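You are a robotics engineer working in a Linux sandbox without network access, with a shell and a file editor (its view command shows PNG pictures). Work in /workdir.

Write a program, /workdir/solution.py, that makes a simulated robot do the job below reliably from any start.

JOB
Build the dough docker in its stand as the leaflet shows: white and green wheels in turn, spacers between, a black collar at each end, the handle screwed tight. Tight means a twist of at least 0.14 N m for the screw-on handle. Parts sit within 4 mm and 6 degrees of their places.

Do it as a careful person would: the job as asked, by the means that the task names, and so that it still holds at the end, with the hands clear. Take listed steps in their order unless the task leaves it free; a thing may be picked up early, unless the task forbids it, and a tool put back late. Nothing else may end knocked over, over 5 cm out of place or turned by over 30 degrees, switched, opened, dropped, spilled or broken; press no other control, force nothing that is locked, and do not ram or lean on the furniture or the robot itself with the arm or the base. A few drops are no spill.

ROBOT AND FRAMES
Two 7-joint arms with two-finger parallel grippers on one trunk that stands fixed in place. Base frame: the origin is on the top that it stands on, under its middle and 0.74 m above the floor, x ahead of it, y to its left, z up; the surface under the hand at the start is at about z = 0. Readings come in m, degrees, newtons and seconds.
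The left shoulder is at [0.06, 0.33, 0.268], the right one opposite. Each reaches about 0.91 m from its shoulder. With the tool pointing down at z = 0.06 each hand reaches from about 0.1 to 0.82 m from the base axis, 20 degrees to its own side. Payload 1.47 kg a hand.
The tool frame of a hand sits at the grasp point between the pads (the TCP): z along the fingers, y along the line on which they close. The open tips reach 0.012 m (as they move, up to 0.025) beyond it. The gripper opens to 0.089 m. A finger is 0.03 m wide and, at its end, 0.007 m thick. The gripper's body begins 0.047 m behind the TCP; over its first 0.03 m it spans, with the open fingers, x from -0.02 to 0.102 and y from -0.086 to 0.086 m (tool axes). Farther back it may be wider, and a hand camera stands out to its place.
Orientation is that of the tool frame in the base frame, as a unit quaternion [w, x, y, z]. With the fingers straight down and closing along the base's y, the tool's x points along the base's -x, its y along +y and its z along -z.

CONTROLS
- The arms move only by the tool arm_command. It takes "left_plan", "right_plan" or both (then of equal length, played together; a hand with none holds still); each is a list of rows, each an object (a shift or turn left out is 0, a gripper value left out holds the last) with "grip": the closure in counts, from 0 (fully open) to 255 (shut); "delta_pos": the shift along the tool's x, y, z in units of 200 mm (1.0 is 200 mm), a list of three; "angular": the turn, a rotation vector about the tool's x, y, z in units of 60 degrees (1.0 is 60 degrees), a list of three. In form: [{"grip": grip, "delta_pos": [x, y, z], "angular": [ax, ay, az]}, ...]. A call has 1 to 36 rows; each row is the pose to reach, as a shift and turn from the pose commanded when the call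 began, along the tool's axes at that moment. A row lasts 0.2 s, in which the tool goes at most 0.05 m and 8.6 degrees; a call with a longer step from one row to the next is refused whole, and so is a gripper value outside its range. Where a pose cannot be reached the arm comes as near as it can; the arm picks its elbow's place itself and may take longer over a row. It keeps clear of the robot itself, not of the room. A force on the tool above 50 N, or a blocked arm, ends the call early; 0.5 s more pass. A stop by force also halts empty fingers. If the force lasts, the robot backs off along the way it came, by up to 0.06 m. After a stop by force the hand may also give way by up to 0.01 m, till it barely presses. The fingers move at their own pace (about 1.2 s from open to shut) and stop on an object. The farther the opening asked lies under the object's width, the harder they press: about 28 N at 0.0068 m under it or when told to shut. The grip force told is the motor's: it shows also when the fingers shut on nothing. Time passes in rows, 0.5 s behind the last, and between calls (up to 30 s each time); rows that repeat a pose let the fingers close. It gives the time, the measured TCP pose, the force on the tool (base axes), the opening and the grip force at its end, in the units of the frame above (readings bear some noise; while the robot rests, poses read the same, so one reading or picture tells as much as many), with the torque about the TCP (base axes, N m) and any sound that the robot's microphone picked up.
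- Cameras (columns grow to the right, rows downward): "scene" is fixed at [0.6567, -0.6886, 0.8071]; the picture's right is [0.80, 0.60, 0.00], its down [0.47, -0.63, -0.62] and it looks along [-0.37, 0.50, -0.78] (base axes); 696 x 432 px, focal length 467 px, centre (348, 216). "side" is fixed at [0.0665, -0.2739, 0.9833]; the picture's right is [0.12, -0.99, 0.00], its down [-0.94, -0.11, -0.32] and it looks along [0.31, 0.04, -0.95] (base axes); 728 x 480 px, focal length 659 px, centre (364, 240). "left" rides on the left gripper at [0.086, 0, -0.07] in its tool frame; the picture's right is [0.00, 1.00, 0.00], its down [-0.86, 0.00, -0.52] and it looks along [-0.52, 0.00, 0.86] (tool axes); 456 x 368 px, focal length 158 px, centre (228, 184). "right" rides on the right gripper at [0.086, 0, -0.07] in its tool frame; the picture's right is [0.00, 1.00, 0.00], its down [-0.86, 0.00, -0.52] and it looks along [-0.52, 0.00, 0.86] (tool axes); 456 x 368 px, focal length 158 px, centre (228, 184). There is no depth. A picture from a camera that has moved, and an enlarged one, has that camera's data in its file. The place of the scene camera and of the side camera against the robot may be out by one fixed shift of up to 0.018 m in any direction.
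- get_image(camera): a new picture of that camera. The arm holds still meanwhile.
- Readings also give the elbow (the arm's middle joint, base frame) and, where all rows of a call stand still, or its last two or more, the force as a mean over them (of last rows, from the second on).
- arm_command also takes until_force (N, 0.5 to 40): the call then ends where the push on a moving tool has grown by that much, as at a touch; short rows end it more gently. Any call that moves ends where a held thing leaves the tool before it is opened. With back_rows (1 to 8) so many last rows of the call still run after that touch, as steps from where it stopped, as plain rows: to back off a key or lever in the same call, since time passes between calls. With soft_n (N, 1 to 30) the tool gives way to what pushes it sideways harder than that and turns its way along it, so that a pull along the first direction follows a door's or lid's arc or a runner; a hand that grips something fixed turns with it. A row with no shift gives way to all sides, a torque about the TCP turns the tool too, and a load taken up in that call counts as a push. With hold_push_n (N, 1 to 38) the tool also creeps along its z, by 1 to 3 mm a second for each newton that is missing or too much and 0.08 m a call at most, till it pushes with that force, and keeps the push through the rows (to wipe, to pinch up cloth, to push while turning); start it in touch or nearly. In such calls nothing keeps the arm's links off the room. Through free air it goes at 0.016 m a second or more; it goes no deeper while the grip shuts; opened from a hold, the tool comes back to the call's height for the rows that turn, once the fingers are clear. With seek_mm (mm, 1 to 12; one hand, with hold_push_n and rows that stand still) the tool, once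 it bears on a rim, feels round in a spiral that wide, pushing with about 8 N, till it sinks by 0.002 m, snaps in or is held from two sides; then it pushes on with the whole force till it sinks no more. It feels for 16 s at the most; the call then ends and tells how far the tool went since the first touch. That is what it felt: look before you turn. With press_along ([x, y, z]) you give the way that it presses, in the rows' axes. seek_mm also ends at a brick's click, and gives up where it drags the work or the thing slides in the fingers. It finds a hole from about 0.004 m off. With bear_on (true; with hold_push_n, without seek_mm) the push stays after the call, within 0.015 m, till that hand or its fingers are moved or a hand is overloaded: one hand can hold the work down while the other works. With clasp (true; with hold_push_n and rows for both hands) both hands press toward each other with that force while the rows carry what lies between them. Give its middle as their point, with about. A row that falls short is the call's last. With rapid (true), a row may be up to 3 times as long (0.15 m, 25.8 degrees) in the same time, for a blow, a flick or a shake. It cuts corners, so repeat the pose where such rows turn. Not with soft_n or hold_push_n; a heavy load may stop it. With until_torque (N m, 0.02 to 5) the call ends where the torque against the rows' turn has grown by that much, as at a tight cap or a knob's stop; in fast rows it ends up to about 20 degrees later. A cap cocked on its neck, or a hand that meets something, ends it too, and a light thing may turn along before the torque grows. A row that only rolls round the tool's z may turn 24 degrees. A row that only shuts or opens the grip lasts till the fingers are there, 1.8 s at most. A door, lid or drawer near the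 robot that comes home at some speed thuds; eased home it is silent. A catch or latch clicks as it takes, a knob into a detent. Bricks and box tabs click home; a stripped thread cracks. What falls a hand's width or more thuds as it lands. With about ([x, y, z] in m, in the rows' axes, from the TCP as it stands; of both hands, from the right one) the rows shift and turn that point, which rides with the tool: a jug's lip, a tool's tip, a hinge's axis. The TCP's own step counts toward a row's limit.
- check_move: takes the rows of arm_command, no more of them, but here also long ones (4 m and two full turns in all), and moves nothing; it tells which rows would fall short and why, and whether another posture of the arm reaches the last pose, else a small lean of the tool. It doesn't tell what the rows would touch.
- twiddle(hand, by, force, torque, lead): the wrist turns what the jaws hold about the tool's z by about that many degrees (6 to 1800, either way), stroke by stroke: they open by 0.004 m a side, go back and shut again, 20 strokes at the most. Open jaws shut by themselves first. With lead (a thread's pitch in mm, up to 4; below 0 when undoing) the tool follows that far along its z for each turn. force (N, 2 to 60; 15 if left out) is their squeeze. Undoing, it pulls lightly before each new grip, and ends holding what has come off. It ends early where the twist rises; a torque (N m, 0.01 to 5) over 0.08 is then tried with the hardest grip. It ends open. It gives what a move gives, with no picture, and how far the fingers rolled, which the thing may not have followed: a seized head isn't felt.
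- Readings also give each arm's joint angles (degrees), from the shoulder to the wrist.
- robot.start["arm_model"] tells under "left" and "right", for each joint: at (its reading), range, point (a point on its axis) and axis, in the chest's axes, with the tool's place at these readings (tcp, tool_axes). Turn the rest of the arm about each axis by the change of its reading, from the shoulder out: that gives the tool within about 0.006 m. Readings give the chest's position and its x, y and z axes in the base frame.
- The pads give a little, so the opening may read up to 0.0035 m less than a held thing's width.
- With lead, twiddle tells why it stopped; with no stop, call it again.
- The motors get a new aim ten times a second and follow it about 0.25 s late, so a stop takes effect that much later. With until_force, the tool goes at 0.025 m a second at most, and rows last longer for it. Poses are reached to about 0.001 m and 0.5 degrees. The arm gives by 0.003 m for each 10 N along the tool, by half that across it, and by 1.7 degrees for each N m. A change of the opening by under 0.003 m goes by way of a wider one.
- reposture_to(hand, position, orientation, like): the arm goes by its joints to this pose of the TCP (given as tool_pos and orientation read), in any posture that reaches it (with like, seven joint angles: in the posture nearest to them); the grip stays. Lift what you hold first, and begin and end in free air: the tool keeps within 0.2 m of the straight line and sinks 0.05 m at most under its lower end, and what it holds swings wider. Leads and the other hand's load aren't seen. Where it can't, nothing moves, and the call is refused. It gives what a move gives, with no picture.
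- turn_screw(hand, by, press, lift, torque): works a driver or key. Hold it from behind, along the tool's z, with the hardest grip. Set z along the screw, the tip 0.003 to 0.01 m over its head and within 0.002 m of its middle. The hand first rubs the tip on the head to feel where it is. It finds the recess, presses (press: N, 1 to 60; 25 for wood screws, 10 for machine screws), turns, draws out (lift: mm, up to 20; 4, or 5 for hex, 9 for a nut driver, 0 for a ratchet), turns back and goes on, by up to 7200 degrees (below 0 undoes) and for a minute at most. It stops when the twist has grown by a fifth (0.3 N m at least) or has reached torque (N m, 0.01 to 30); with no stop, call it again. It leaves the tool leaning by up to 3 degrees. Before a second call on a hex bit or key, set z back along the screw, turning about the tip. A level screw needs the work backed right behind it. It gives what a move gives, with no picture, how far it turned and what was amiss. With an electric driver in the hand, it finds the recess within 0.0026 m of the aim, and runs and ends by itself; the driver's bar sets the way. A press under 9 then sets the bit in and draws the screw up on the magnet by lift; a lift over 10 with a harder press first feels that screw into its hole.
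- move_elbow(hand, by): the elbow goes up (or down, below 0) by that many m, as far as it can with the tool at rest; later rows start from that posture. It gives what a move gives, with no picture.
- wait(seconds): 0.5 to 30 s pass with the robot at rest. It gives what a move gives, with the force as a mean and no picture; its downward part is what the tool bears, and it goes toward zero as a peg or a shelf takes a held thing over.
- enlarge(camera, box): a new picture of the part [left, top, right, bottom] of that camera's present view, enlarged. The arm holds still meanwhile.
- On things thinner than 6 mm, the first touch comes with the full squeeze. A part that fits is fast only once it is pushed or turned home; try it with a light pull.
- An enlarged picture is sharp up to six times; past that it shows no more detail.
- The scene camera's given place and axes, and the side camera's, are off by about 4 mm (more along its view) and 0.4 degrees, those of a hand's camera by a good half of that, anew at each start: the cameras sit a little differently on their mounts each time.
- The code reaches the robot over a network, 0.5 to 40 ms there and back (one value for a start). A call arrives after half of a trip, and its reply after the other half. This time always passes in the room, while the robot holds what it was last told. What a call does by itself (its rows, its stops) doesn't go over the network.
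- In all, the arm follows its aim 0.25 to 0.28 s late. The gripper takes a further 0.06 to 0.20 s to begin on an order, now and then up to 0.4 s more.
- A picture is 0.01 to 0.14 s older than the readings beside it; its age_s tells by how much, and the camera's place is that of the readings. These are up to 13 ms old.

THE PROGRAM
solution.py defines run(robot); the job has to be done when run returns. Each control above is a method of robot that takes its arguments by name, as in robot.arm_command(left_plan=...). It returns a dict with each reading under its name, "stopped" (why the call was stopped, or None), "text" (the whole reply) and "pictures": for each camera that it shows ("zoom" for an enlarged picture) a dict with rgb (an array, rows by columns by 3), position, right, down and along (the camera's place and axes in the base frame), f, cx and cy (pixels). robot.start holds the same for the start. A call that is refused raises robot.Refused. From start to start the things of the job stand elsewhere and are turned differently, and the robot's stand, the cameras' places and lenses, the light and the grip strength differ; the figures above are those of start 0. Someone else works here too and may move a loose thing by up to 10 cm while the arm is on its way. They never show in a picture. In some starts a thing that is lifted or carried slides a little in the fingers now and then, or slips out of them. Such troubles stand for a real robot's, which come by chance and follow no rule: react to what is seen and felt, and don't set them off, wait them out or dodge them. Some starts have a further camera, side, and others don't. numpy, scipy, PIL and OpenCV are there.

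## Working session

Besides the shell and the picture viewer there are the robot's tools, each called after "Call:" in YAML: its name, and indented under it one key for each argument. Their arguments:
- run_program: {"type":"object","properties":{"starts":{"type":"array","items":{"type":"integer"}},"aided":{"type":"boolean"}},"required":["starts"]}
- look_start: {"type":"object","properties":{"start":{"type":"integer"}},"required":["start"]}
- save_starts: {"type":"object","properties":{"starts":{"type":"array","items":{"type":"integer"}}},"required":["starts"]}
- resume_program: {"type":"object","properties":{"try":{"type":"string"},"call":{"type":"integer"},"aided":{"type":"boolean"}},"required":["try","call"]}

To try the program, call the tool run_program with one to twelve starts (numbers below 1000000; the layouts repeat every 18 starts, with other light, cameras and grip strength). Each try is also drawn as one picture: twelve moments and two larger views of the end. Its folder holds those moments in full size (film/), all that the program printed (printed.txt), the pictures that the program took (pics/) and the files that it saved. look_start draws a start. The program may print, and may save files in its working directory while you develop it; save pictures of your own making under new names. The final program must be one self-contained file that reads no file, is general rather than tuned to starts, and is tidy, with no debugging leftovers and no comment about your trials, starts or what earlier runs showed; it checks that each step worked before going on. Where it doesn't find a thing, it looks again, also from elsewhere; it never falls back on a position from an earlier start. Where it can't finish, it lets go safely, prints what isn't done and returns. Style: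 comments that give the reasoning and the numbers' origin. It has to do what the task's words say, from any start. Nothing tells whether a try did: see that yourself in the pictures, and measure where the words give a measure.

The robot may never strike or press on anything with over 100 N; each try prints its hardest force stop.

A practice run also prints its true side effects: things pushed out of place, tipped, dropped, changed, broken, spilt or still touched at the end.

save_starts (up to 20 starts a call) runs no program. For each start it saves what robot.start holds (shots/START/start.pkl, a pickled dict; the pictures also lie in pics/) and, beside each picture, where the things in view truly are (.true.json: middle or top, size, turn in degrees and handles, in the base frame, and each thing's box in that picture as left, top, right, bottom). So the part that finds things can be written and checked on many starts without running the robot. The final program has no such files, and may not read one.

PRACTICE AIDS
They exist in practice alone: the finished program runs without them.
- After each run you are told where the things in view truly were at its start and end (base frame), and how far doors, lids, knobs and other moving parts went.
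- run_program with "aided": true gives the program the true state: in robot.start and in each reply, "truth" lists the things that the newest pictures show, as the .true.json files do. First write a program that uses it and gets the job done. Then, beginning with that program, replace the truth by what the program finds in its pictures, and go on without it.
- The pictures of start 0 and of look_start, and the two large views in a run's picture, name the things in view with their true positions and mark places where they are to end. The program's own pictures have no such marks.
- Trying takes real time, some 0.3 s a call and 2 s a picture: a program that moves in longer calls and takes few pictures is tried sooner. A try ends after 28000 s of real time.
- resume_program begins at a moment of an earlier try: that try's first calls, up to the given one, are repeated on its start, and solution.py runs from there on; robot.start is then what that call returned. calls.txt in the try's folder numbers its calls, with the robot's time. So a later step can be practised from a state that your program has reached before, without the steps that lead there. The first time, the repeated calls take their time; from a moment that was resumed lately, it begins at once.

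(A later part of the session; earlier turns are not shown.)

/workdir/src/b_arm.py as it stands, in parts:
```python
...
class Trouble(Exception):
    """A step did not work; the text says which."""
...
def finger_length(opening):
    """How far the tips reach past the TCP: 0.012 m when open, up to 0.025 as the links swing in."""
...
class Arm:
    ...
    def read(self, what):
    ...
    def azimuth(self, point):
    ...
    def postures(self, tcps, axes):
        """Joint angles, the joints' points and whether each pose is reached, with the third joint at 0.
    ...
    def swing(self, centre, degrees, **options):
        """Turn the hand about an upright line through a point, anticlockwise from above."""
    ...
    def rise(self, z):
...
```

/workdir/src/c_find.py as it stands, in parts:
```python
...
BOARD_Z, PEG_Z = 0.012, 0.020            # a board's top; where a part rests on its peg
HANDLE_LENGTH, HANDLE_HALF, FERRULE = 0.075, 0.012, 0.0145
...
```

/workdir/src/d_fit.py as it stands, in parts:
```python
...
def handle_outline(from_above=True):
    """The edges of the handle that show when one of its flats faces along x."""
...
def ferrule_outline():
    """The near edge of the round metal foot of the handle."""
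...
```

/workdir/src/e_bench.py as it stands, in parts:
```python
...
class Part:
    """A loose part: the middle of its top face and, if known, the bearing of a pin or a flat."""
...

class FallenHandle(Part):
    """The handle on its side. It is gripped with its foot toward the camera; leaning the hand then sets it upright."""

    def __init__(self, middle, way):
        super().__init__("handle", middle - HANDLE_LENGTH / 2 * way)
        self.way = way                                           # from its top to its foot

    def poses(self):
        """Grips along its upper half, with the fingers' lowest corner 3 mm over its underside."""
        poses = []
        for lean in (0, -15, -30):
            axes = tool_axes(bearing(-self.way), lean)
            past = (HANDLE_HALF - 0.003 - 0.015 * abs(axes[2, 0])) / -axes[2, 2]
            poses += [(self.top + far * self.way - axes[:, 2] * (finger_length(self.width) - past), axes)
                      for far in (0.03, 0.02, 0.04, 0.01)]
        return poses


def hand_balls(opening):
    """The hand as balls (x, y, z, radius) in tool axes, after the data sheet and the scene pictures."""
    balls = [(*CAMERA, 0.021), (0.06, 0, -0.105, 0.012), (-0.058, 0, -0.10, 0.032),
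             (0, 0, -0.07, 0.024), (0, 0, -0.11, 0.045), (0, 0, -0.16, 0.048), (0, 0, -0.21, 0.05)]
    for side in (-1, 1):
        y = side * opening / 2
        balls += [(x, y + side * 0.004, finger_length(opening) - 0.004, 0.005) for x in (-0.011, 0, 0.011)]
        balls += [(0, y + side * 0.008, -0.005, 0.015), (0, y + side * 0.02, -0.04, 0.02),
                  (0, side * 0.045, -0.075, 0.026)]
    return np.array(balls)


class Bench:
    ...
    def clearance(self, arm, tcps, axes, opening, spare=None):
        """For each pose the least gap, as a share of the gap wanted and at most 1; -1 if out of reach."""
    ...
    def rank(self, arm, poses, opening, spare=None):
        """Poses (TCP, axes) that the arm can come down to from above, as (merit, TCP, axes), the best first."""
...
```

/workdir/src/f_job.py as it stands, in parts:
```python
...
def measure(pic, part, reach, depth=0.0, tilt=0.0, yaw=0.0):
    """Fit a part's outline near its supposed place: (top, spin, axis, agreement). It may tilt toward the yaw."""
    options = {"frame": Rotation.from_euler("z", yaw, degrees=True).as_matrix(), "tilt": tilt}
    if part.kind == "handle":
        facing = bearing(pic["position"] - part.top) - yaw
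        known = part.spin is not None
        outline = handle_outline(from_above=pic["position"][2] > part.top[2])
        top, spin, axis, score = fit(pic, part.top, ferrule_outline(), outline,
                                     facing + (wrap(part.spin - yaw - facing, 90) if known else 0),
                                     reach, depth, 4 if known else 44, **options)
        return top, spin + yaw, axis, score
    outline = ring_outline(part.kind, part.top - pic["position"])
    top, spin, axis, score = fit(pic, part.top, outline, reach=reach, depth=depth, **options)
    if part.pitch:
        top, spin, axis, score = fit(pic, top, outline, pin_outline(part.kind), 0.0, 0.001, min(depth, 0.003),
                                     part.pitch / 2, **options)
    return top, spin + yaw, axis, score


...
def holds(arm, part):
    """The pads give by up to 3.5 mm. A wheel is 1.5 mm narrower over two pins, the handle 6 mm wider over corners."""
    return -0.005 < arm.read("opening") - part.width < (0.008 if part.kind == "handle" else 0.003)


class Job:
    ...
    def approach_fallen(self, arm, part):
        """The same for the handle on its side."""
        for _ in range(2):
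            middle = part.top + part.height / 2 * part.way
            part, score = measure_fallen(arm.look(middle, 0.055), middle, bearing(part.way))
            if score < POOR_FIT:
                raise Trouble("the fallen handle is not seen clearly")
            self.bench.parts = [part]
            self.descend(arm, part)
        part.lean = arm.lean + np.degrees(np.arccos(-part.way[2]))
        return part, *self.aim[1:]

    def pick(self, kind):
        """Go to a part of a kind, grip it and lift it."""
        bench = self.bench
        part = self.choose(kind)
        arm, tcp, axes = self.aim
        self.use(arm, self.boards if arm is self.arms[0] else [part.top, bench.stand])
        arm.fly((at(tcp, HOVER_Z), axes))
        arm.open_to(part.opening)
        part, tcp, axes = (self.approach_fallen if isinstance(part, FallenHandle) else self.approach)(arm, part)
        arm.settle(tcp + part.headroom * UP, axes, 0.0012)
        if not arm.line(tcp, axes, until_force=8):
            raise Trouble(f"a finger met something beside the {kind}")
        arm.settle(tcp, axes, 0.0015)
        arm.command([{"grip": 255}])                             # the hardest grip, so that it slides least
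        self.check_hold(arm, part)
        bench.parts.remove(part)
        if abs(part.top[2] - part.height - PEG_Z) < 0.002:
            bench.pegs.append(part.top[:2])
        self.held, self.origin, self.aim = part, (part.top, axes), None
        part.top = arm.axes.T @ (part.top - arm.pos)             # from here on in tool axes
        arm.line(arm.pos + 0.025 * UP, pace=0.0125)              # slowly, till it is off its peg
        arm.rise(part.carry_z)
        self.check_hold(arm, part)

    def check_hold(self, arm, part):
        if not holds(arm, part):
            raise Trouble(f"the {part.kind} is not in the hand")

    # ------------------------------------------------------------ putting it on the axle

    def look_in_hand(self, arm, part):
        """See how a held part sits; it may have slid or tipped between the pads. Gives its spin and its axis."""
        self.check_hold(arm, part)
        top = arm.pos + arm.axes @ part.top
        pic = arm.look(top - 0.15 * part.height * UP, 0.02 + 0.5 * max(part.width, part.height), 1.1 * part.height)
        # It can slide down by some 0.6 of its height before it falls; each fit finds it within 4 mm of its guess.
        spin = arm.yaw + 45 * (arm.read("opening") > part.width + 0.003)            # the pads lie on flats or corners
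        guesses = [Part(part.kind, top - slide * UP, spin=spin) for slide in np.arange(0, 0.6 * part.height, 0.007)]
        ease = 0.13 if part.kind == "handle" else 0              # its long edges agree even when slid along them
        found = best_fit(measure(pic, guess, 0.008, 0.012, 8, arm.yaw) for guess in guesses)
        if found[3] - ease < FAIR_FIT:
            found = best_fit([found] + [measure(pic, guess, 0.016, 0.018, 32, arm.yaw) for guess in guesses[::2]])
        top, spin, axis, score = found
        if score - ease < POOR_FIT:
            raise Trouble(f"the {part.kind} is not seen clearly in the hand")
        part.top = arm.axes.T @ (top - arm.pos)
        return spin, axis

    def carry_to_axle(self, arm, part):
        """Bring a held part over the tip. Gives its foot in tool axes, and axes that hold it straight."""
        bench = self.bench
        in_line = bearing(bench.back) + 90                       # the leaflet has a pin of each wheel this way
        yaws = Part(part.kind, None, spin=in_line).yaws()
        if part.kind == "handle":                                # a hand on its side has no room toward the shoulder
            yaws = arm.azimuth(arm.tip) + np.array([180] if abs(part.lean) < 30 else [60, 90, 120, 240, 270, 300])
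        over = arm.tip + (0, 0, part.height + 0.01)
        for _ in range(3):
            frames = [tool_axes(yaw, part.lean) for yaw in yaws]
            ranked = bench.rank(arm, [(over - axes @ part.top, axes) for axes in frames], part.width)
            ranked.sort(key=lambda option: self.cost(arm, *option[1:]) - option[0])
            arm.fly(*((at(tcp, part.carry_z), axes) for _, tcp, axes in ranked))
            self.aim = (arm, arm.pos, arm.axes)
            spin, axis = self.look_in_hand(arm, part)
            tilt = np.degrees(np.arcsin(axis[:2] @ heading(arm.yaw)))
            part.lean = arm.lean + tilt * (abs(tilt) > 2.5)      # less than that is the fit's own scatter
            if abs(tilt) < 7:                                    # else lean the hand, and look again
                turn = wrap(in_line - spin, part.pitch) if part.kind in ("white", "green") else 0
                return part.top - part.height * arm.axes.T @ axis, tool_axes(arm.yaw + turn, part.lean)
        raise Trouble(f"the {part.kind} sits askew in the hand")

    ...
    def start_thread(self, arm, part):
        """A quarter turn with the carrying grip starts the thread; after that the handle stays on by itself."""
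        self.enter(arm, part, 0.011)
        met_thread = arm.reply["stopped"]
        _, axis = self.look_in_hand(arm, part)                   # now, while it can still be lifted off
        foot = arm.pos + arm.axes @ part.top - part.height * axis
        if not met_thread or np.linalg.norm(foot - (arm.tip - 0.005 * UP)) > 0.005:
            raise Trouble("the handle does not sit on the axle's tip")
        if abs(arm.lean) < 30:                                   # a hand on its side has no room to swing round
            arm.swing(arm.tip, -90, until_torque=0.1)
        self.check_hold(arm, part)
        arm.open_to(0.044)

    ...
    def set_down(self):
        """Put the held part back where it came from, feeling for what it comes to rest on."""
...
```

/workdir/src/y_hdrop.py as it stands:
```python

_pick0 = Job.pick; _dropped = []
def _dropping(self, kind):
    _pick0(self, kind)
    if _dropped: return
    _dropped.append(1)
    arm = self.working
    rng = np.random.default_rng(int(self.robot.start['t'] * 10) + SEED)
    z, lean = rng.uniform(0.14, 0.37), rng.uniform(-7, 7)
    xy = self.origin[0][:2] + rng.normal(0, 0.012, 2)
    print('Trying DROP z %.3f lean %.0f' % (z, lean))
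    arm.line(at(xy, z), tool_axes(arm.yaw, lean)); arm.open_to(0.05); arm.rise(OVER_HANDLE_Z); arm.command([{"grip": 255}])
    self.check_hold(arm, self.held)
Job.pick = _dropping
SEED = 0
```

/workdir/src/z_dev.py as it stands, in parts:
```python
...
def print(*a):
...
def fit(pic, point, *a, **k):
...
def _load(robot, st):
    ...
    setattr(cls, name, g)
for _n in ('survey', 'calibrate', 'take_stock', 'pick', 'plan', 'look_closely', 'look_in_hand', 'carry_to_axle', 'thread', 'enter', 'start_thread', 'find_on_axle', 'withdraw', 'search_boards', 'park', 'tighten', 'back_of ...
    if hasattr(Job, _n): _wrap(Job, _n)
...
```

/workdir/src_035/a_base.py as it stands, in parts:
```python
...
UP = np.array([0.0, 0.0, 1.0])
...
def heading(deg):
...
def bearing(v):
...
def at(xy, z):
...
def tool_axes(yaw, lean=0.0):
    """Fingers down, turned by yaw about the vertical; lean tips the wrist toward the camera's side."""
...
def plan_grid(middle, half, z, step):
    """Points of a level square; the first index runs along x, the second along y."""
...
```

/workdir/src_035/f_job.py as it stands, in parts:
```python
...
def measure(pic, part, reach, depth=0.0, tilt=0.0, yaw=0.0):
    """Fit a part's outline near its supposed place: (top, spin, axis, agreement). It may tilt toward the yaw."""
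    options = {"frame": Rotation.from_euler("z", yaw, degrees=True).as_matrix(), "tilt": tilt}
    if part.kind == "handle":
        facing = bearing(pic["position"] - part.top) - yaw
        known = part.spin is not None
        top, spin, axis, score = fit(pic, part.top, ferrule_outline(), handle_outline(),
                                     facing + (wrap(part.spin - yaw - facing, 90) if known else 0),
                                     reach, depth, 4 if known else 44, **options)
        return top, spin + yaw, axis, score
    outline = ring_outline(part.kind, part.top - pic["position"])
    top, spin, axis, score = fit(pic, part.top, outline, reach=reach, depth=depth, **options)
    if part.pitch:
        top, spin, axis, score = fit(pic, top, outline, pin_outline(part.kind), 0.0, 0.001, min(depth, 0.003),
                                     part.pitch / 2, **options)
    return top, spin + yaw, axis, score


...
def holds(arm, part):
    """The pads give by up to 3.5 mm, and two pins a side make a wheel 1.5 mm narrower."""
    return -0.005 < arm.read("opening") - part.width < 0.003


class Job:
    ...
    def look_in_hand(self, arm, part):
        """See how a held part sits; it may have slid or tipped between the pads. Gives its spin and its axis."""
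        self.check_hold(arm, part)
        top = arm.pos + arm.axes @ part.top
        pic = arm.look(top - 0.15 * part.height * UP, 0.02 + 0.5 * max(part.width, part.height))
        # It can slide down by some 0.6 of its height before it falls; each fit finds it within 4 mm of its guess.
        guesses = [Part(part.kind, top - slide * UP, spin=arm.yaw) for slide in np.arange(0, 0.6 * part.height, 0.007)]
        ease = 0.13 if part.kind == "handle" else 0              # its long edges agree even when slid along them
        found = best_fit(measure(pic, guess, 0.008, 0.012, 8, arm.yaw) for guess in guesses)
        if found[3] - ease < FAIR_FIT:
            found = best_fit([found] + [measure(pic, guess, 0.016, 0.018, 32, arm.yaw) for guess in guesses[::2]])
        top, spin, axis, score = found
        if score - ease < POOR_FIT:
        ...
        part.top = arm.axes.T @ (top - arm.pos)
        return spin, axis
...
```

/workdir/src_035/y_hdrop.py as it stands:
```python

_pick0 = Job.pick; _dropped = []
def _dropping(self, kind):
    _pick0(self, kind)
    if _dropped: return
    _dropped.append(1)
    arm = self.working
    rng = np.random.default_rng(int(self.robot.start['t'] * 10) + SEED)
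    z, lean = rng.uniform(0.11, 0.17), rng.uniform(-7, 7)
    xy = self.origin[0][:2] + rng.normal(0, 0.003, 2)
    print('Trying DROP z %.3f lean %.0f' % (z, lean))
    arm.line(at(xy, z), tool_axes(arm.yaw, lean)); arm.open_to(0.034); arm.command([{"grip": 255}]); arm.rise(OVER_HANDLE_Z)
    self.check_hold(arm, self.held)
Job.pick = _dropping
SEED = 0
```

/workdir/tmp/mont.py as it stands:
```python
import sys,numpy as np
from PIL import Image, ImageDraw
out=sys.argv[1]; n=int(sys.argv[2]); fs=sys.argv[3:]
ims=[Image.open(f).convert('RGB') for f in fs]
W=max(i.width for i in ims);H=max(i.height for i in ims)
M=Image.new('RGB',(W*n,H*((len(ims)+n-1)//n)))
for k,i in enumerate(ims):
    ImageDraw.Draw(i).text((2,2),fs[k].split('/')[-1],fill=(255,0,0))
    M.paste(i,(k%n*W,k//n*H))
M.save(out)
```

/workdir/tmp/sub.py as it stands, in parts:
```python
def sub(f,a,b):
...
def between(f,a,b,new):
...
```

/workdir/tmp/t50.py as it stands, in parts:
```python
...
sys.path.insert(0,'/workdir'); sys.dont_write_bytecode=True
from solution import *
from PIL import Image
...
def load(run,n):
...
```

```bash
cd /workdir && sed -n '/DROP/,$p' runs/041*/log.txt | grep -v "check_move" | cut -c1-170 | sed -n '8,34p'; echo ------; sed -n '/DROP/,$p' runs/042*/log.txt | grep -v "^>> plan\|check_move" | cut -c1-190 | sed -n '32,92p'; grep -B8 "52 N" runs/042*/log.txt | cut -c1-200 | head -12;  ls runs/042*/pics/*.png | sed 's/.*\///' | tr '\n' ' '
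```

```text
17 arm_comma r 465.6 [0.3153, -0.2907, 0.3702] F [0.6, 0.5, 0.2] T 0.0 w 0.0398  
>> pick handle
18 reposture r 466.6 [0.2549, -0.2504, 0.3195] F [-0.5, -0.3, 0.2] T 0.02 w 0.0398 [21.7, -54.1, 0.4, 143.0, 0.2, 91.1, -8.2] 
>> take_stock right [ 0.255 -0.25 ] 0.2
19 enlarge right pic#3
   stock h0.62 c0.56
>> seek_fallen_handle [ 0.255 -0.25 ]
20 enlarge right pic#4
   fit [ 0.2772 -0.3355  0.0167] d [ 0.2  0.5 -7.3] spin -3.0 tilt 4.8 score 0.55 1.2s
   fit [ 0.2813 -0.3358  0.0307] d [4.3 0.2 6.7] spin -3.0 tilt 4.8 score 0.36 1.5s
   fit [ 0.2617 -0.3303  0.095 ] d [-12.3  -5.3   0. ] spin 102.0 tilt 0.0 score 0.16 0.4s
>> plan handle
21 reposture r 474.0 [0.3009, 0.1846, 0.3205] F [0.3, -0.1, 0.2] T 0.02 w 0.0398 [64.9, 18.5, 0.1, 78.0, 0.0, 83.4, 5.0] 
>> take_stock right [0.3   0.185] 0.2
22 enlarge right pic#5
   stock c0.54 h1.00
>> seek_fallen_handle [0.3   0.185]
>> plan handle
23 reposture r 477.8 [0.0807, -0.0502, 0.3204] F [0.4, 0.2, -0.5] T 0.0 w 0.0398 [83.2, -39.3, 1.9, 135.7, 1.0, 83.5, -5.5] 
>> take_stock right [ 0.01   -0.0504] 0.2
24 enlarge right pic#6
   stock h1.00
>> seek_fallen_handle [ 0.01   -0.0504]
>> plan handle
REFUSED reposture_to it found no way there; nothing moved
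REFUSED reposture_to it found no way there; nothing moved
REFUSED reposture_to it found no way there; nothing moved
------
   plan right [ 0.6037 -0.3545  0.034 ] roll 271 lean 0
31 arm_comma r 463.6 [0.6022, -0.3542, 0.1355] F [-0.3, 0.9, -0.8] T 0.01 w 0.0419  
32 arm_comma r 466.1 [0.6036, -0.3547, 0.0832] F [-0.2, 0.4, -0.6] T 0.01 w 0.0419  
33 arm_comma r 468.6 [0.6044, -0.3547, 0.0339] F [1.0, 0.0, -0.5] T -0.02 w 0.0419  
34 arm_comma r 469.9 [0.6046, -0.3545, 0.035] F [0.5, 0.4, 1.4] T 0.01 w 0.024  
35 arm_comma r 470.9 [0.6048, -0.3543, 0.0589] F [-1.2, 0.0, -1.2] T 0.01 w 0.024  
36 arm_comma r 473.1 [0.6044, -0.3555, 0.3706] F [0.2, -0.4, -0.2] T 0.0 w 0.024  
>> start_thread right handle
>> enter right handle 0.011
>> carry_to_axle right handle
37 reposture r 475.4 [0.3437, -0.2095, 0.3695] F [0.3, -0.1, -1.4] T -0.06 w 0.024 [52.0, 14.2, 1.1, 104.2, -44.4, 138.7, -37.7] 
>> look_in_hand right handle
38 enlarge right pic#7
   fit [ 0.3412 -0.2265  0.4121] d [ 1.3 -0.9  3.6] spin 180.6 tilt 0.0 score 0.53 1.2s
   fit [ 0.341  -0.227   0.4124] d [ 1.1 -1.4 10.9] spin 180.0 tilt 0.0 score 0.53 0.5s
   fit [ 0.3406 -0.2289  0.4053] d [ 0.7 -3.3 10.8] spin 179.4 tilt 8.0 score 0.51 0.5s
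   fit [ 0.3411 -0.2263  0.3864] d [ 1.2 -0.8 -1.1] spin 179.4 tilt 8.0 score 0.38 0.4s
   fit [ 0.3411 -0.2263  0.3864] d [ 1.2 -0.8  5.9] spin 179.4 tilt 8.0 score 0.39 0.5s
   fit [ 0.3408 -0.2254  0.38  ] d [0.9 0.2 6.5] spin 177.2 tilt 8.0 score 0.35 0.7s
   fit [ 0.3414 -0.2268  0.3736] d [ 1.5 -1.2  7.1] spin 182.0 tilt 16.0 score 0.29 0.6s
   fit [ 0.3412 -0.2265  0.4121] d [ 1.3 -0.9  3.6] spin 180.6 tilt 0.0 score 0.53 11.5s
   fit [ 0.3415 -0.2244  0.4081] d [ 1.6  1.2 13.6] spin 179.8 tilt 2.0 score 0.57 4.2s
   fit [ 0.3404 -0.2327  0.3879] d [ 0.4 -7.1  7.4] spin 185.2 tilt 24.0 score 0.40 5.0s
   fit [ 0.3409 -0.2323  0.3765] d [ 1.  -6.7 10. ] spin 183.8 tilt 32.0 score 0.32 5.4s
39 arm_comma r 509.4 [0.3414, -0.2146, 0.2817] F [0.0, 0.2, -0.1] T 0.01 w 0.024  
40 arm_comma r 510.1 [0.3423, -0.2131, 0.2797] F [0.0, 0.2, -0.9] T 0.04 w 0.024  
41 arm_comma r 511.4 [0.3415, -0.2119, 0.2766] F [0.5, 0.4, 0.7] T 0.04 w 0.024  ["stopped in row 4 (right hand): the force on the tool changed by as much as was asked; the commanded pose no
!! TROUBLE enter the handle landed on the axle's rim
!! TROUBLE start_thread the handle landed on the axle's rim
Trying again: the handle landed on the axle's rim.
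>> back_off
42 arm_comma r 512.5 [0.3411, -0.2124, 0.3695] F [0.0, 0.6, 0.0] T 0.01 w 0.024  
>> start_thread right handle
>> enter right handle 0.011
>> carry_to_axle right handle
43 reposture r 513.7 [0.3339, -0.2113, 0.37] F [-0.1, -0.2, -0.1] T 0.03 w 0.024 [56.5, -4.8, 10.1, 128.4, -56.4, 124.1, -44.5] 
>> look_in_hand right handle
44 enlarge right pic#8
   fit [ 0.3393 -0.2242  0.4097] d [-0.1  1.2  1.2] spin 180.4 tilt 0.0 score 0.52 1.5s
   fit [ 0.3403 -0.2271  0.412 ] d [ 0.9 -1.8 10.5] spin 180.0 tilt 0.0 score 0.52 1.3s
   fit [ 0.3406 -0.229   0.4047] d [ 1.2 -3.6 10.2] spin 177.0 tilt 8.0 score 0.48 0.9s
   fit [ 0.3403 -0.2274  0.3869] d [ 0.9 -2.1 -0.7] spin 178.8 tilt 8.0 score 0.39 0.6s
   fit [ 0.3415 -0.2309  0.3892] d [ 2.1 -5.6  8.7] spin 179.0 tilt 22.0 score 0.41 0.8s
   fit [ 0.3393 -0.2252  0.3827] d [-0.1  0.2  9.1] spin 177.4 tilt 4.0 score 0.36 1.0s
   fit [ 0.3397 -0.2256  0.3752] d [ 0.2 -0.3  8.7] spin 178.6 tilt 8.0 score 0.26 0.7s
   fit [ 0.3393 -0.2242  0.4097] d [-0.1  1.2  1.2] spin 180.4 tilt 0.0 score 0.52 15.1s
   fit [ 0.3389 -0.2246  0.41  ] d [-0.6  0.8 15.4] spin 177.4 tilt 0.0 score 0.51 5.9s
   fit [ 0.3424 -0.2314  0.3873] d [ 3.  -6.   6.8] spin 183.4 tilt 24.0 score 0.40 5.9s
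   fit [ 0.3422 -0.2292  0.3748] d [ 2.8 -3.9  8.3] spin 185.6 tilt 32.0 score 0.32 6.3s
45 arm_comma r 547.8 [0.3347, -0.2134, 0.2805] F [0.1, -0.1, -0.2] T -0.01 w 0.024  
46 arm_comma r 548.6 [0.3342, -0.212, 0.2786] F [0.5, -0.6, 0.8] T 0.0 w 0.024  
47 arm_comma r 549.7 [0.334, -0.2122, 0.2765] F [-0.8, -0.4, -0.2] T -0.03 w 0.024  ["stopped in row 3 (right hand): the force on the tool changed by as much as was asked; the commanded pose
!! TROUBLE enter the handle landed on the axle's rim
!! TROUBLE start_thread the handle landed on the axle's rim
Trying again: the handle landed on the axle's rim.
>> back_off
48 arm_comma r 550.8 [0.3343, -0.212, 0.3695] F [0.1, -0.3, -0.1] T -0.01 w 0.024  
>> start_thread right handle
>> enter right handle 0.011
>> carry_to_axle right handle
49 reposture r 552.1 [0.3292, -0.2172, 0.3702] F [-0.6, 0.1, -0.1] T -0.03 w 0.024 [76.0, -31.2, 2.6, 153.3, -70.4, 110.5, -53.6] 
!! TROUBLE enter the handle landed on the axle's rim
!! TROUBLE start_thread the handle landed on the axle's rim
Trying again: the handle landed on the axle's rim.
>> back_off
124 arm_comma r 739.9 [0.3383, -0.2398, 0.3704] F [1.2, 0.1, -0.1] T 0.01 w 0.0239  
>> start_thread right handle
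>> enter right handle 0.011
>> carry_to_axle right handle
125 reposture r 742.4 [0.2534, -0.265, 0.3237] F [1.2, -3.3, 0.1] T -0.28 w 0.0239 [-1.8, 12.2, 26.1, 111.1, -3.6, 141.2, 7.9] ['stops so far: 1, the hardest at 52 N', 'stopped (right hand): the force
!! TROUBLE carry_to_axle a move ended early (stopped (right hand): the force on the tool passed its limit at 52 N (the readings are from after the stop); the commanded pose is now the measured one)
!! TROUBLE enter a move ended early (stopped (right hand): the force on the tool passed its limit at 52 N (the readings are from after the stop); the commanded pose is now the measured one)
!! TROUBLE start_thread a move ended early (stopped (right hand): the force on the tool passed its limit at 52 N (the readings are from after the stop); the commanded pose is now the measured one)
389_zoom.png 394_zoom.png 408_zoom.png 409_zoom.png 412_zoom.png 416_zoom.png 426_zoom.png 433_zoom.png 440_zoom.png 446_zoom.png 453_zoom.png 468_zoom.png 470_zoom.png 472_zoom.png 474_zoom.png 476_zoom.png 477_zoom.png 481_zoom.png 485_zoom.png 494_zoom.png 501_zoom.png 506_zoom.png 514_zoom.png 528_zoom.png 530_zoom.png 532_zoom.png 534_zoom.png 536_zoom.png 537_zoom.png 541_zoom.png 545_zoom.png 554_zoom.png 
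```

```bash
cd /workdir && python3 - <<'EOF'
import sys; sys.path.insert(0,'tmp')
from sub import *
between('e_bench','class FallenHandle','def hand_balls','''class FallenHandle(Part):
    """The handle on its side. A hand that leans toward its top can set it upright by leaning the other way."""

    def __init__(self, middle, way):
        super().__init__("handle", middle - HANDLE_LENGTH / 2 * way)
        self.way = way                                           # from its top to its foot
        self.width = 0.0275                                      # 24 mm over its flats, 30 over its corners

    def poses(self):
        """Grips along its upper half, with the fingers' lowest corner 3 mm over its underside."""
        poses = []
        for turn, lean in ((180, -30), (180, -45), (0, 30)):     # leaning farther, wrist or camera would touch down
            axes = tool_axes(bearing(self.way) + turn, lean)
            past = (HANDLE_HALF - 0.003 - 0.015 * abs(axes[2, 0])) / -axes[2, 2]
            poses += [(self.top + far * self.way - axes[:, 2] * (finger_length(self.width) - past), axes)
                      for far in (0.02, 0.03, 0.01, 0.04)]
        return poses


''')
sub('f_job','''    """The pads give by up to 3.5 mm. A wheel is 1.5 mm narrower over two pins, the handle 6 mm wider over corners."""
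    return -0.005 < arm.read("opening") - part.width < (0.008 if part.kind == "handle" else 0.003)
''','''    """The pads give by up to 3.5 mm, and two pins a side make a wheel 1.5 mm narrower."""
    return -0.005 < arm.read("opening") - part.width < 0.003
''')
sub('f_job','''        spin = arm.yaw + 45 * (arm.read("opening") > part.width + 0.003)            # the pads lie on flats or corners
        guesses = [Part(part.kind, top - slide * UP, spin=spin) for slide in np.arange(0, 0.6 * part.height, 0.007)]
''','''        guesses = [Part(part.kind, top - slide * UP, spin=arm.yaw) for slide in np.arange(0, 0.6 * part.height, 0.007)]
''')
sub('f_job','''        outline = handle_outline(from_above=pic["position"][2] > part.top[2])
        top, spin, axis, score = fit(pic, part.top, ferrule_outline(), outline,
''','''        top, spin, axis, score = fit(pic, part.top, ferrule_outline(), handle_outline(),
''')
sub('f_job','''        if part.kind == "handle":                                # a hand on its side has no room toward the shoulder
            yaws = arm.azimuth(arm.tip) + np.array([180] if abs(part.lean) < 30 else [60, 90, 120, 240, 270, 300])
''','''        if part.kind == "handle":                                # the middle of the wrist's roll, with room to turn
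            yaws = [arm.azimuth(arm.tip) + 180]
''')
sub('f_job','''        if abs(arm.lean) < 30:                                   # a hand on its side has no room to swing round
            arm.swing(arm.tip, -90, until_torque=0.1)
''','''        arm.swing(arm.tip, -90, until_torque=0.1)
''')
sub('f_job','''        part.lean = arm.lean + np.degrees(np.arccos(-part.way[2]))
''','''        part.lean = bearing((part.way @ arm.axes)[[2, 0]])
''')
sub('f_job','''        arm.rise(part.carry_z)
        self.check_hold(arm, part)

''','''        arm.rise(part.carry_z)
        self.check_hold(arm, part)
        if isinstance(part, FallenHandle):
            self.stand_up(arm, part)
            raise Trouble("the handle had fallen and was stood up first")

    def stand_up(self, arm, part):
        """Stand the handle near a board's middle, as far from the pegs as may be, to grip it anew from above."""
        poses = {}
        for board in self.boards:
            top = max(plan_grid(board, 0.04, BOARD_Z + part.height, 0.01).reshape(-1, 3),
                      key=lambda spot: np.linalg.norm(spot[:2] - self.bench.pegs, axis=1).min())
            poses += [(top - axes @ part.top, axes) for axes in frames]
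        ranked = self.bench.rank(arm, poses, part.opening)
        if ranked:
            _, tcp, axes = max(ranked, key=lambda option: option[0] - np.linalg.norm(option[1] - arm.pos))
            self.origin = (tcp + axes @ part.top, axes)
        self.set_down()

'''.replace("        poses = {}\n","        poses, frames = [], [tool_axes(yaw, part.lean) for yaw in range(0, 360, 15)]\n"))
sub('z_dev',"'approach_fallen')","'approach_fallen', 'stand_up')")
EOF
diff src_035/f_job.py src/f_job.py | grep -A3 -B3 "azimuth(arm.tip) + 180\]"; ./mk.sh src/z_dev.py src/y_resume.py src/y_hdrop.py
cat > tmp/t61.py <<'EOF'
from t50 import *
import glob
st=pickle.load(open('/workdir/runs/024_start166/state_367.pkl','rb'))
class R: start=pickle.load(open(sorted(glob.glob('/workdir/shots/*/start.pkl'))[0],'rb'))
job=_load(R,st) if False else sys.modules['solution']._load(R,st)
b=job.bench; b.parts=[]
L=open('/workdir/runs/041_start166/log.txt').read(); t=L[L.index('pegs'):L.index(']]')+2][5:]
b.pegs=[np.array([float(x) for x in l.strip(' []').split()]) for l in t.split('\n')]; print(np.array(b.pegs))
arm=job.arms[0]; print(arm.name)
for w in (79,259):
  p=FallenHandle(np.array([0.2772,-0.3355,0.0167]),at(heading(w),0)); P=p.poses()
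  print(w,b.clearance(arm,[x for x,_ in P],[a for _,a in P],p.opening), b.clearance(arm,[at(x,0.32) for x,_ in P],[a for _,a in P],p.opening))
EOF
cd tmp; python3 t61.py; rm -f log.txt
```

```text
---
>         bench = self.bench
345c401,403
<         yaws = [arm.azimuth(arm.tip) + 180] if part.kind == "handle" else Part(part.kind, None, spin=in_line).yaws()
---
>         yaws = Part(part.kind, None, spin=in_line).yaws()
>         if part.kind == "handle":                                # the middle of the wrist's roll, with room to turn
>             yaws = [arm.azimuth(arm.tip) + 180]
348c406
<             frames = [tool_axes(yaw, lean) for yaw in yaws]
---
```

```bash
cd /workdir/tmp; sed -i 's/^import glob$/import glob,builtins; print=builtins.print/' t61.py; python3 t61.py; rm -f log.txt
```

```text
[[ 0.178 -0.366]
 [ 0.268  0.114]
 [ 0.16  -0.193]
 [ 0.232 -0.208]
 [ 0.192  0.111]
 [ 0.349  0.087]
 [ 0.166 -0.249]
 [ 0.318 -0.199]
 [ 0.207  0.166]
 [ 0.292  0.196]
 [ 0.173 -0.306]
 [ 0.243 -0.295]
 [ 0.226  0.221]
 [ 0.376  0.17 ]
 [ 0.246  0.275]]
right
79 [1.     1.     1.     0.8069 1.     1.     1.     1.     1.     1.     1.     0.8116] [1. 1. 1. 1. 1. 1. 1. 1. 1. 1. 1. 1.]
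259 [ 0.0825  1.      0.5342  1.     -0.0061 -0.2399  0.6908  1.      0.0825  1.      0.5342  1.    ] [1. 1. 1. 1. 1. 1. 1. 1. 1. 1. 1. 1.]
```

```bash
cd /workdir/tmp; ls ../runs/041*/pics/*.png | sed 's/.*\///' | head -6 | tr '\n' ' '; f=$(ls ../runs/041*/pics/*.png | sed -n 4p); cp $f m.png; python3 - <<'EOF'
import pickle
st=pickle.load(open('/workdir/runs/024_start166/state_367.pkl','rb')); print(st['bench'])
EOF
```

```text
415_zoom.png 419_zoom.png 431_zoom.png 432_zoom.png 435_zoom.png 437_zoom.png {'stand': array([ 0.22998999, -0.05039254]), 'back': array([1., 0.]), 'leaflet': np.float64(0.23800000000000013), 'stack_z': 0.22400000000000006}
```

View /workdir/tmp/m.png

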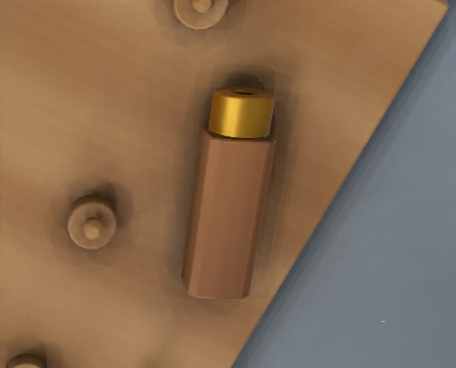

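```bash
cd /workdir/tmp; cat >> t61.py <<'EOF'
for w in (11,-11,191):
  p=FallenHandle(np.array([0.2772,-0.3355,0.0167]),at(heading(w),0)); P=p.poses()
  print(w,b.clearance(arm,[x for x,_ in P],[a for _,a in P],p.opening), b.clearance(arm,[at(x,0.32) for x,_ in P],[a for _,a in P],p.opening))
  print(arm.postures([at(x,0.32) for x,_ in P[::4]],[a for _,a in P[::4]])[0])
print(arm.limits)
EOF
python3 t61.py | tail -20; rm -f log.txt
```

```text
259 [ 0.0825  1.      0.5342  1.     -0.0061 -0.2399  0.6908  1.      0.0825  1.      0.5342  1.    ] [1. 1. 1. 1. 1. 1. 1. 1. 1. 1. 1. 1.]
11 [-1. -1. -1. -1. -1. -1. -1. -1. -1. -1. -1. -1.] [ 1.      1.      1.      1.     -1.     -1.     -1.      0.1254  0.5158  1.     -0.0083  1.    ]
[[ -25.0401  -90.1617    0.      161.6389   17.2057   83.7271  -34.1574]
 [ -53.4057 -102.6509    0.      167.5813   38.5907   90.7121  -57.5378]
 [ -25.1243  -90.0164    0.      161.568    17.2581   83.8007  145.742 ]]
-11 [-1. -1. -1. -1. -1. -1. -1. -1. -1. -1. -1. -1.] [ 1.      1.      1.      1.     -1.     -1.     -1.      0.4725  0.3002  0.8888 -0.2533  1.    ]
[[  17.2637  -91.2739    0.      162.1145  -13.8734   82.4089   26.8086]
 [  46.0712 -106.5244    0.      168.665   -35.3247   89.0584   49.4916]
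 [  16.9357  -91.2232    0.      162.0876  -13.6125   82.3581 -153.5043]]
191 [-1. -1. -1. -1. -1. -1. -1. -1.  1.  1.  1.  1.] [-1. -1. -1. -1. -1. -1. -1. -1.  1.  1.  1.  1.]
[[  3.8849 -19.7313   0.     120.8952  -3.707  108.6623 172.6186]
 [  5.0645  -6.1365   0.     111.7018  -4.7609 119.249  173.4398]
 [  3.9331 -19.811    0.     120.9533  -3.7538 108.5857  -7.3558]]
[[-175.  175.]
 [-116.  118.]
 [-175.  175.]
 [  -3.  181.]
 [-175.  175.]
 [ -95.  178.]
 [-175.  175.]]
```

Call:
resume_program:
  try: "024_start163"
  call: 343

```text
start 163: the program ran to its end; ended at 648 s after 132 calls; force stops 0; side effects: none; picture: runs/043_start163/film.png
truly, at the start (base frame, m): end collar middle [0.575, -0.439, 0.025], turned -18.0 degrees; fine pin wheel middle [0.279, -0.02, 0.025], turned -50.0 degrees; spacer middle [0.52, -0.421, 0.025], turned -4.0 degrees; coarse pin wheel middle [0.482, -0.241, 0.025], turned 3.0 degrees; spacer middle [0.465, -0.404, 0.025], turned 10.0 degrees; fine pin wheel middle [0.326, -0.093, 0.025], turned -22.0 degrees; spacer middle [0.409, -0.386, 0.025], turned 24.0 degrees; coarse pin wheel middle [0.538, -0.35, 0.025], turned 31.0 degrees; spacer middle [0.142, -0.104, 0.025], turned -1.0 degrees; fine pin wheel middle [0.206, -0.068, 0.025], turned 6.0 degrees; spacer middle [0.174, -0.153, 0.025], turned 13.0 degrees; coarse pin wheel middle [0.455, -0.324, 0.025], turned 59.0 degrees; spacer middle [0.206, -0.201, 0.025], turned 27.0 degrees; fine pin wheel middle [0.253, -0.141, 0.025], turned 34.0 degrees; end collar middle [0.111, -0.055, 0.025], turned 41.0 degrees; screw-on handle middle [0.564, -0.268, 0.058], turned -18.0 degrees
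truly, at the end (base frame, m): end collar middle [0.339, -0.226, 0.218], turned -16.0 degrees; fine pin wheel middle [0.339, -0.226, 0.208], turned -51.0 degrees; coarse pin wheel middle [0.34, -0.226, 0.114], turned 23.0 degrees; fine pin wheel middle [0.34, -0.226, 0.132], turned -28.0 degrees; coarse pin wheel middle [0.339, -0.226, 0.189], turned 22.0 degrees; fine pin wheel middle [0.339, -0.226, 0.17], turned -6.0 degrees; coarse pin wheel middle [0.339, -0.226, 0.151], turned 57.0 degrees; fine pin wheel middle [0.34, -0.226, 0.095], turned 40.0 degrees; screw-on handle middle [0.34, -0.226, 0.264], turned -73.0 degrees; docker axle middle [0.34, -0.226, 0.122], turned -48.0 degrees; peg board middle [0.229, -0.082, 0.014], turned -57.0 degrees; docker leaflet middle [0.57, -0.005, 0.133], turned -43.0 degrees; peg board middle [0.519, -0.329, 0.014], turned -18.0 degrees
12 Trying DROP z 0.305 lean 3
16 Trying again: the handle is not in the hand.
42 Trying again: the handle had fallen and was stood up first.
131 Done
```

Call:
resume_program:
  try: "024_start164"
  call: 365

```text
start 164: the program ran to its end; ended at 821 s after 218 calls; force stops 0; side effects: none; picture: runs/044_start164/film.png
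truly, at the start (base frame, m): end collar middle [0.108, 0.016, 0.025], turned -135.0 degrees; fine pin wheel middle [0.605, 0.247, 0.025], turned -114.0 degrees; spacer middle [0.15, 0.057, 0.025], turned -121.0 degrees; coarse pin wheel middle [0.327, 0.008, 0.025], turned -114.0 degrees; spacer middle [0.191, 0.098, 0.025], turned -107.0 degrees; fine pin wheel middle [0.559, 0.173, 0.025], turned -86.0 degrees; spacer middle [0.232, 0.139, 0.025], turned -93.0 degrees; coarse pin wheel middle [0.204, 0.008, 0.025], turned -86.0 degrees; spacer middle [0.47, 0.334, 0.025], turned -65.0 degrees; fine pin wheel middle [0.53, 0.293, 0.025], turned -58.0 degrees; spacer middle [0.44, 0.284, 0.025], turned -51.0 degrees; coarse pin wheel middle [0.266, 0.07, 0.025], turned -58.0 degrees; spacer middle [0.41, 0.235, 0.025], turned -37.0 degrees; fine pin wheel middle [0.485, 0.218, 0.025], turned -30.0 degrees; end collar middle [0.5, 0.384, 0.025], turned -23.0 degrees; screw-on handle middle [0.265, -0.054, 0.058], turned -135.0 degrees
truly, at the end (base frame, m): end collar middle [0.339, 0.155, 0.218], turned -135.0 degrees; fine pin wheel middle [0.339, 0.156, 0.208], turned -115.0 degrees; coarse pin wheel middle [0.339, 0.156, 0.189], turned -136.0 degrees; fine pin wheel middle [0.339, 0.156, 0.132], turned -93.0 degrees; coarse pin wheel middle [0.339, 0.155, 0.151], turned -67.0 degrees; fine pin wheel middle [0.34, 0.156, 0.17], turned -46.0 degrees; coarse pin wheel middle [0.339, 0.156, 0.114], turned -68.0 degrees; fine pin wheel middle [0.34, 0.156, 0.095], turned -46.0 degrees; screw-on handle middle [0.285, 0.013, 0.022], turned 166.0 degrees; docker axle middle [0.339, 0.156, 0.122], turned -135.0 degrees; peg board middle [0.231, 0.018, 0.014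], turned -135.0 degrees; docker leaflet middle [0.539, -0.091, 0.133], turned -133.0 degrees
14 Trying DROP z 0.180 lean -5
18 Trying again: the handle is not in the hand.
36 Trying again: no handle was found within reach.
54 Trying again: no handle was found within reach.
72 Trying again: no handle was found within reach.
90 Trying again: no handle was found within reach.
108 Trying again: no handle was found within reach.
126 Trying again: no handle was found within reach.
144 Trying again: no handle was found within reach.
162 Trying again: no handle was found within reach.
180 Trying again: no handle was found within reach.
198 Trying again: no handle was found within reach.
216 Trying again: no handle was found within reach.
217 Not done the handle could not be fitted
```

Call:
resume_program:
  try: "024_start162"
  call: 356

```text
start 162: the program ran to its end; ended at 665 s after 134 calls; force stops 0; side effects: none; picture: runs/045_start162/film.png
truly, at the start (base frame, m): end collar middle [0.545, -0.443, 0.025], turned -28.0 degrees; fine pin wheel middle [0.283, -0.027, 0.025], turned -52.0 degrees; spacer middle [0.494, -0.416, 0.025], turned -14.0 degrees; coarse pin wheel middle [0.488, -0.232, 0.025], turned -7.0 degrees; spacer middle [0.442, -0.389, 0.025], turned 0.0 degrees; fine pin wheel middle [0.328, -0.102, 0.025], turned -24.0 degrees; spacer middle [0.391, -0.362, 0.025], turned 14.0 degrees; coarse pin wheel middle [0.524, -0.349, 0.025], turned 21.0 degrees; spacer middle [0.144, -0.105, 0.025], turned -3.0 degrees; fine pin wheel middle [0.208, -0.071, 0.025], turned 4.0 degrees; spacer middle [0.173, -0.155, 0.025], turned 11.0 degrees; coarse pin wheel middle [0.447, -0.309, 0.025], turned 49.0 degrees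; spacer middle [0.203, -0.205, 0.025], turned 25.0 degrees; fine pin wheel middle [0.253, -0.146, 0.025], turned 32.0 degrees; end collar middle [0.114, -0.055, 0.025], turned 39.0 degrees; screw-on handle middle [0.565, -0.272, 0.058], turned -28.0 degrees
truly, at the end (base frame, m): end collar middle [0.34, -0.226, 0.218], turned -30.0 degrees; fine pin wheel middle [0.34, -0.226, 0.208], turned -49.0 degrees; coarse pin wheel middle [0.34, -0.226, 0.151], turned -61.0 degrees; fine pin wheel middle [0.34, -0.226, 0.132], turned -37.0 degrees; coarse pin wheel middle [0.34, -0.226, 0.189], turned 20.0 degrees; fine pin wheel middle [0.339, -0.226, 0.17], turned -7.0 degrees; coarse pin wheel middle [0.34, -0.226, 0.114], turned 20.0 degrees; fine pin wheel middle [0.339, -0.226, 0.095], turned 35.0 degrees; screw-on handle middle [0.34, -0.226, 0.264], turned -162.0 degrees; docker axle middle [0.34, -0.226, 0.122], turned -48.0 degrees; peg board middle [0.232, -0.087, 0.014], turned -59.0 degrees; docker leaflet middle [0.555, -0.006, 0.133], turned -48.0 degrees; peg board middle [0.508, -0.327, 0.014], turned -28.0 degrees
13 Trying DROP z 0.163 lean 5
17 Trying again: the handle is not in the hand.
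40 Trying again: the handle had fallen and was stood up first.
133 Done
```

```bash
cd /workdir; sed -n '/DROP/,$p' runs/044*/log.txt | grep -v "check_move" | cut -c1-170 | sed -n '8,24p'; f=$(ls runs/044*/pics/*.png | sed -n 3,4p); python3 tmp/mont.py tmp/m.png 2 $f; sed -n '/>> stand_up/,/>> start_thread/p' runs/043*/log.txt | grep -v "check_move" | cut -c1-170
```

```text
19 arm_comma l 460.5 [0.2694, -0.0432, 0.3706] F [-0.5, -1.2, 0.3] T 0.03 w 0.0399  
>> pick handle
20 reposture l 461.6 [0.2295, 0.0102, 0.3194] F [-0.1, 0.4, 0.3] T -0.03 w 0.0399 [59.3, -23.1, 2.2, 124.6, 1.0, 78.2, 0.9] 
>> take_stock left [0.23 0.01] 0.2
21 enlarge left pic#3
   stock h0.77 c0.58
>> seek_fallen_handle [0.23 0.01]
22 enlarge left pic#4
   fit [0.2841 0.0154 0.0214] d [-1.9 -0.6 -2.6] spin 6.0 tilt 3.6 score 0.58 0.7s
   fit [0.2868 0.0153 0.0225] d [ 0.8 -0.7 -1.5] spin 5.4 tilt 11.2 score 0.36 1.0s
   fit [0.2804 0.0041 0.095 ] d [-5.6 -9.9  0. ] spin -103.3 tilt 0.0 score 0.35 0.2s
>> plan handle
23 reposture l 467.1 [0.5191, 0.2638, 0.3197] F [-0.1, -0.3, 0.1] T -0.03 w 0.0399 [9.2, -3.1, -1.0, 105.4, 0.1, 77.7, 8.0] 
>> take_stock left [0.52  0.265] 0.2
24 enlarge left pic#5
   stock c0.51 h1.00
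>> seek_fallen_handle [0.52  0.265]
>> stand_up right handle
>> set_down
35 reposture r 474.4 [0.545, -0.344, 0.3694] F [-0.4, -0.4, 0.2] T -0.04 w 0.0242 [-8.3, 2.0, 6.9, 91.4, -0.4, 86.6, 28.8] 
37 arm_comma r 476.1 [0.5324, -0.3057, 0.3711] F [0.1, -0.7, -0.9] T -0.01 w 0.0242  
38 arm_comma r 478.1 [0.5316, -0.3047, 0.1335] F [0.1, 0.4, 0.2] T -0.01 w 0.0242  
39 arm_comma r 478.9 [0.5322, -0.3035, 0.1155] F [-0.7, 0.8, -0.5] T -0.01 w 0.0242  
40 arm_comma r 479.6 [0.5308, -0.3038, 0.1154] F [0.5, 1.1, -0.6] T -0.03 w 0.0242  
41 arm_comma r 482.4 [0.5304, -0.3034, 0.0922] F [0.5, 0.7, 0.4] T -0.02 w 0.0242  ["stopped in row 12 (right hand): the force on the tool changed by as much as was asked
42 arm_comma r 483.5 [0.5305, -0.3034, 0.0922] F [-0.2, 0.4, -0.4] T -0.02 w 0.042  
!! TROUBLE pick the handle had fallen and was stood up first
Trying again: the handle had fallen and was stood up first.
>> back_off
43 arm_comma r 488.0 [0.5275, -0.3045, 0.3697] F [0.4, 0.1, -0.1] T -0.02 w 0.042  
>> pick handle
44 reposture r 490.4 [0.5146, -0.3351, 0.32] F [0.4, 0.4, -0.6] T -0.01 w 0.042 [-9.6, -4.6, 8.6, 106.9, 0.6, 78.0, -1.1] 
>> take_stock right [ 0.515 -0.335] 0.2
45 enlarge right pic#7
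   stock h0.85
>> seek_fallen_handle [ 0.515 -0.335]
46 enlarge right pic#8
   fit [ 0.5112 -0.2935  0.0095] d [ -5.8  -0.5 -14.5] spin -3.0 tilt 26.0 score 0.24 0.7s
   fit [ 0.5071 -0.2921  0.01  ] d [ -9.9   0.9 -14. ] spin -10.0 tilt 26.8 score 0.18 1.6s
   fit [ 0.5149 -0.2944  0.095 ] d [-3.1  1.6  0. ] spin -28.7 tilt 0.0 score 0.43 0.4s
>> plan handle
   plan right [ 0.518 -0.296  0.075] roll 176 lean 0
47 reposture r 495.1 [0.5181, -0.2959, 0.3199] F [-0.6, 0.9, 0.7] T 0.04 w 0.042 [-7.3, -4.2, 11.1, 106.4, 0.8, 77.5, 3.7] 
48 arm_comma r 495.8 [0.518, -0.2962, 0.3199] F [-0.2, -0.1, 0.0] T 0.02 w 0.042  
>> take_stock right [ 0.518 -0.296  0.095] 0.13
49 enlarge right pic#9
   stock h0.87
   fit [ 0.5162 -0.2926  0.095 ] d [-1.8  0.4  0. ] spin -34.1 tilt 0.0 score 0.43 0.2s
>> plan handle
   plan right [ 0.5162 -0.2926  0.075 ] roll 141 lean 0
50 reposture r 497.8 [0.5161, -0.2923, 0.32] F [-0.6, -0.3, -0.3] T 0.01 w 0.042 [4.2, -4.4, 0.6, 106.7, -0.1, 77.5, 39.0] 
52 arm_comma r 499.3 [0.5161, -0.2921, 0.1357] F [0.9, -0.1, 0.9] T 0.0 w 0.042  
53 arm_comma r 500.3 [0.5157, -0.2936, 0.1242] F [0.9, -0.3, 0.0] T -0.03 w 0.042  
>> look_closely right handle [-0.0849  0.004  -0.2937]
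54 enlarge right pic#10
   fit [ 0.517  -0.2947  0.095 ] d [ 0.9 -2.1  0. ] spin -29.1 tilt 0.0 score 0.39 0.1s
   fit [ 0.5135 -0.2937  0.087 ] d [-0.3 -1.1  0. ] spin -28.3 tilt 0.0 score 0.56 0.1s
   fit [ 0.5095 -0.2908  0.075 ] d [-0.9  1.5  0. ] spin -31.3 tilt 0.0 score 0.48 0.1s
55 arm_comma r 501.3 [0.514, -0.2929, 0.1173] F [-0.3, -0.6, 0.3] T 0.0 w 0.042  
56 arm_comma r 503.8 [0.5133, -0.2943, 0.0671] F [0.0, 0.2, -1.2] T 0.0 w 0.042  
57 arm_comma r 505.1 [0.513, -0.2945, 0.0667] F [-0.8, -0.7, -0.1] T -0.01 w 0.024  
58 arm_comma r 506.2 [0.5122, -0.2932, 0.0913] F [0.4, 0.3, 0.1] T 0.0 w 0.024  
59 arm_comma r 508.3 [0.5141, -0.2925, 0.3706] F [-0.4, -0.5, -0.6] T -0.02 w 0.024  
>> start_thread right handle
```

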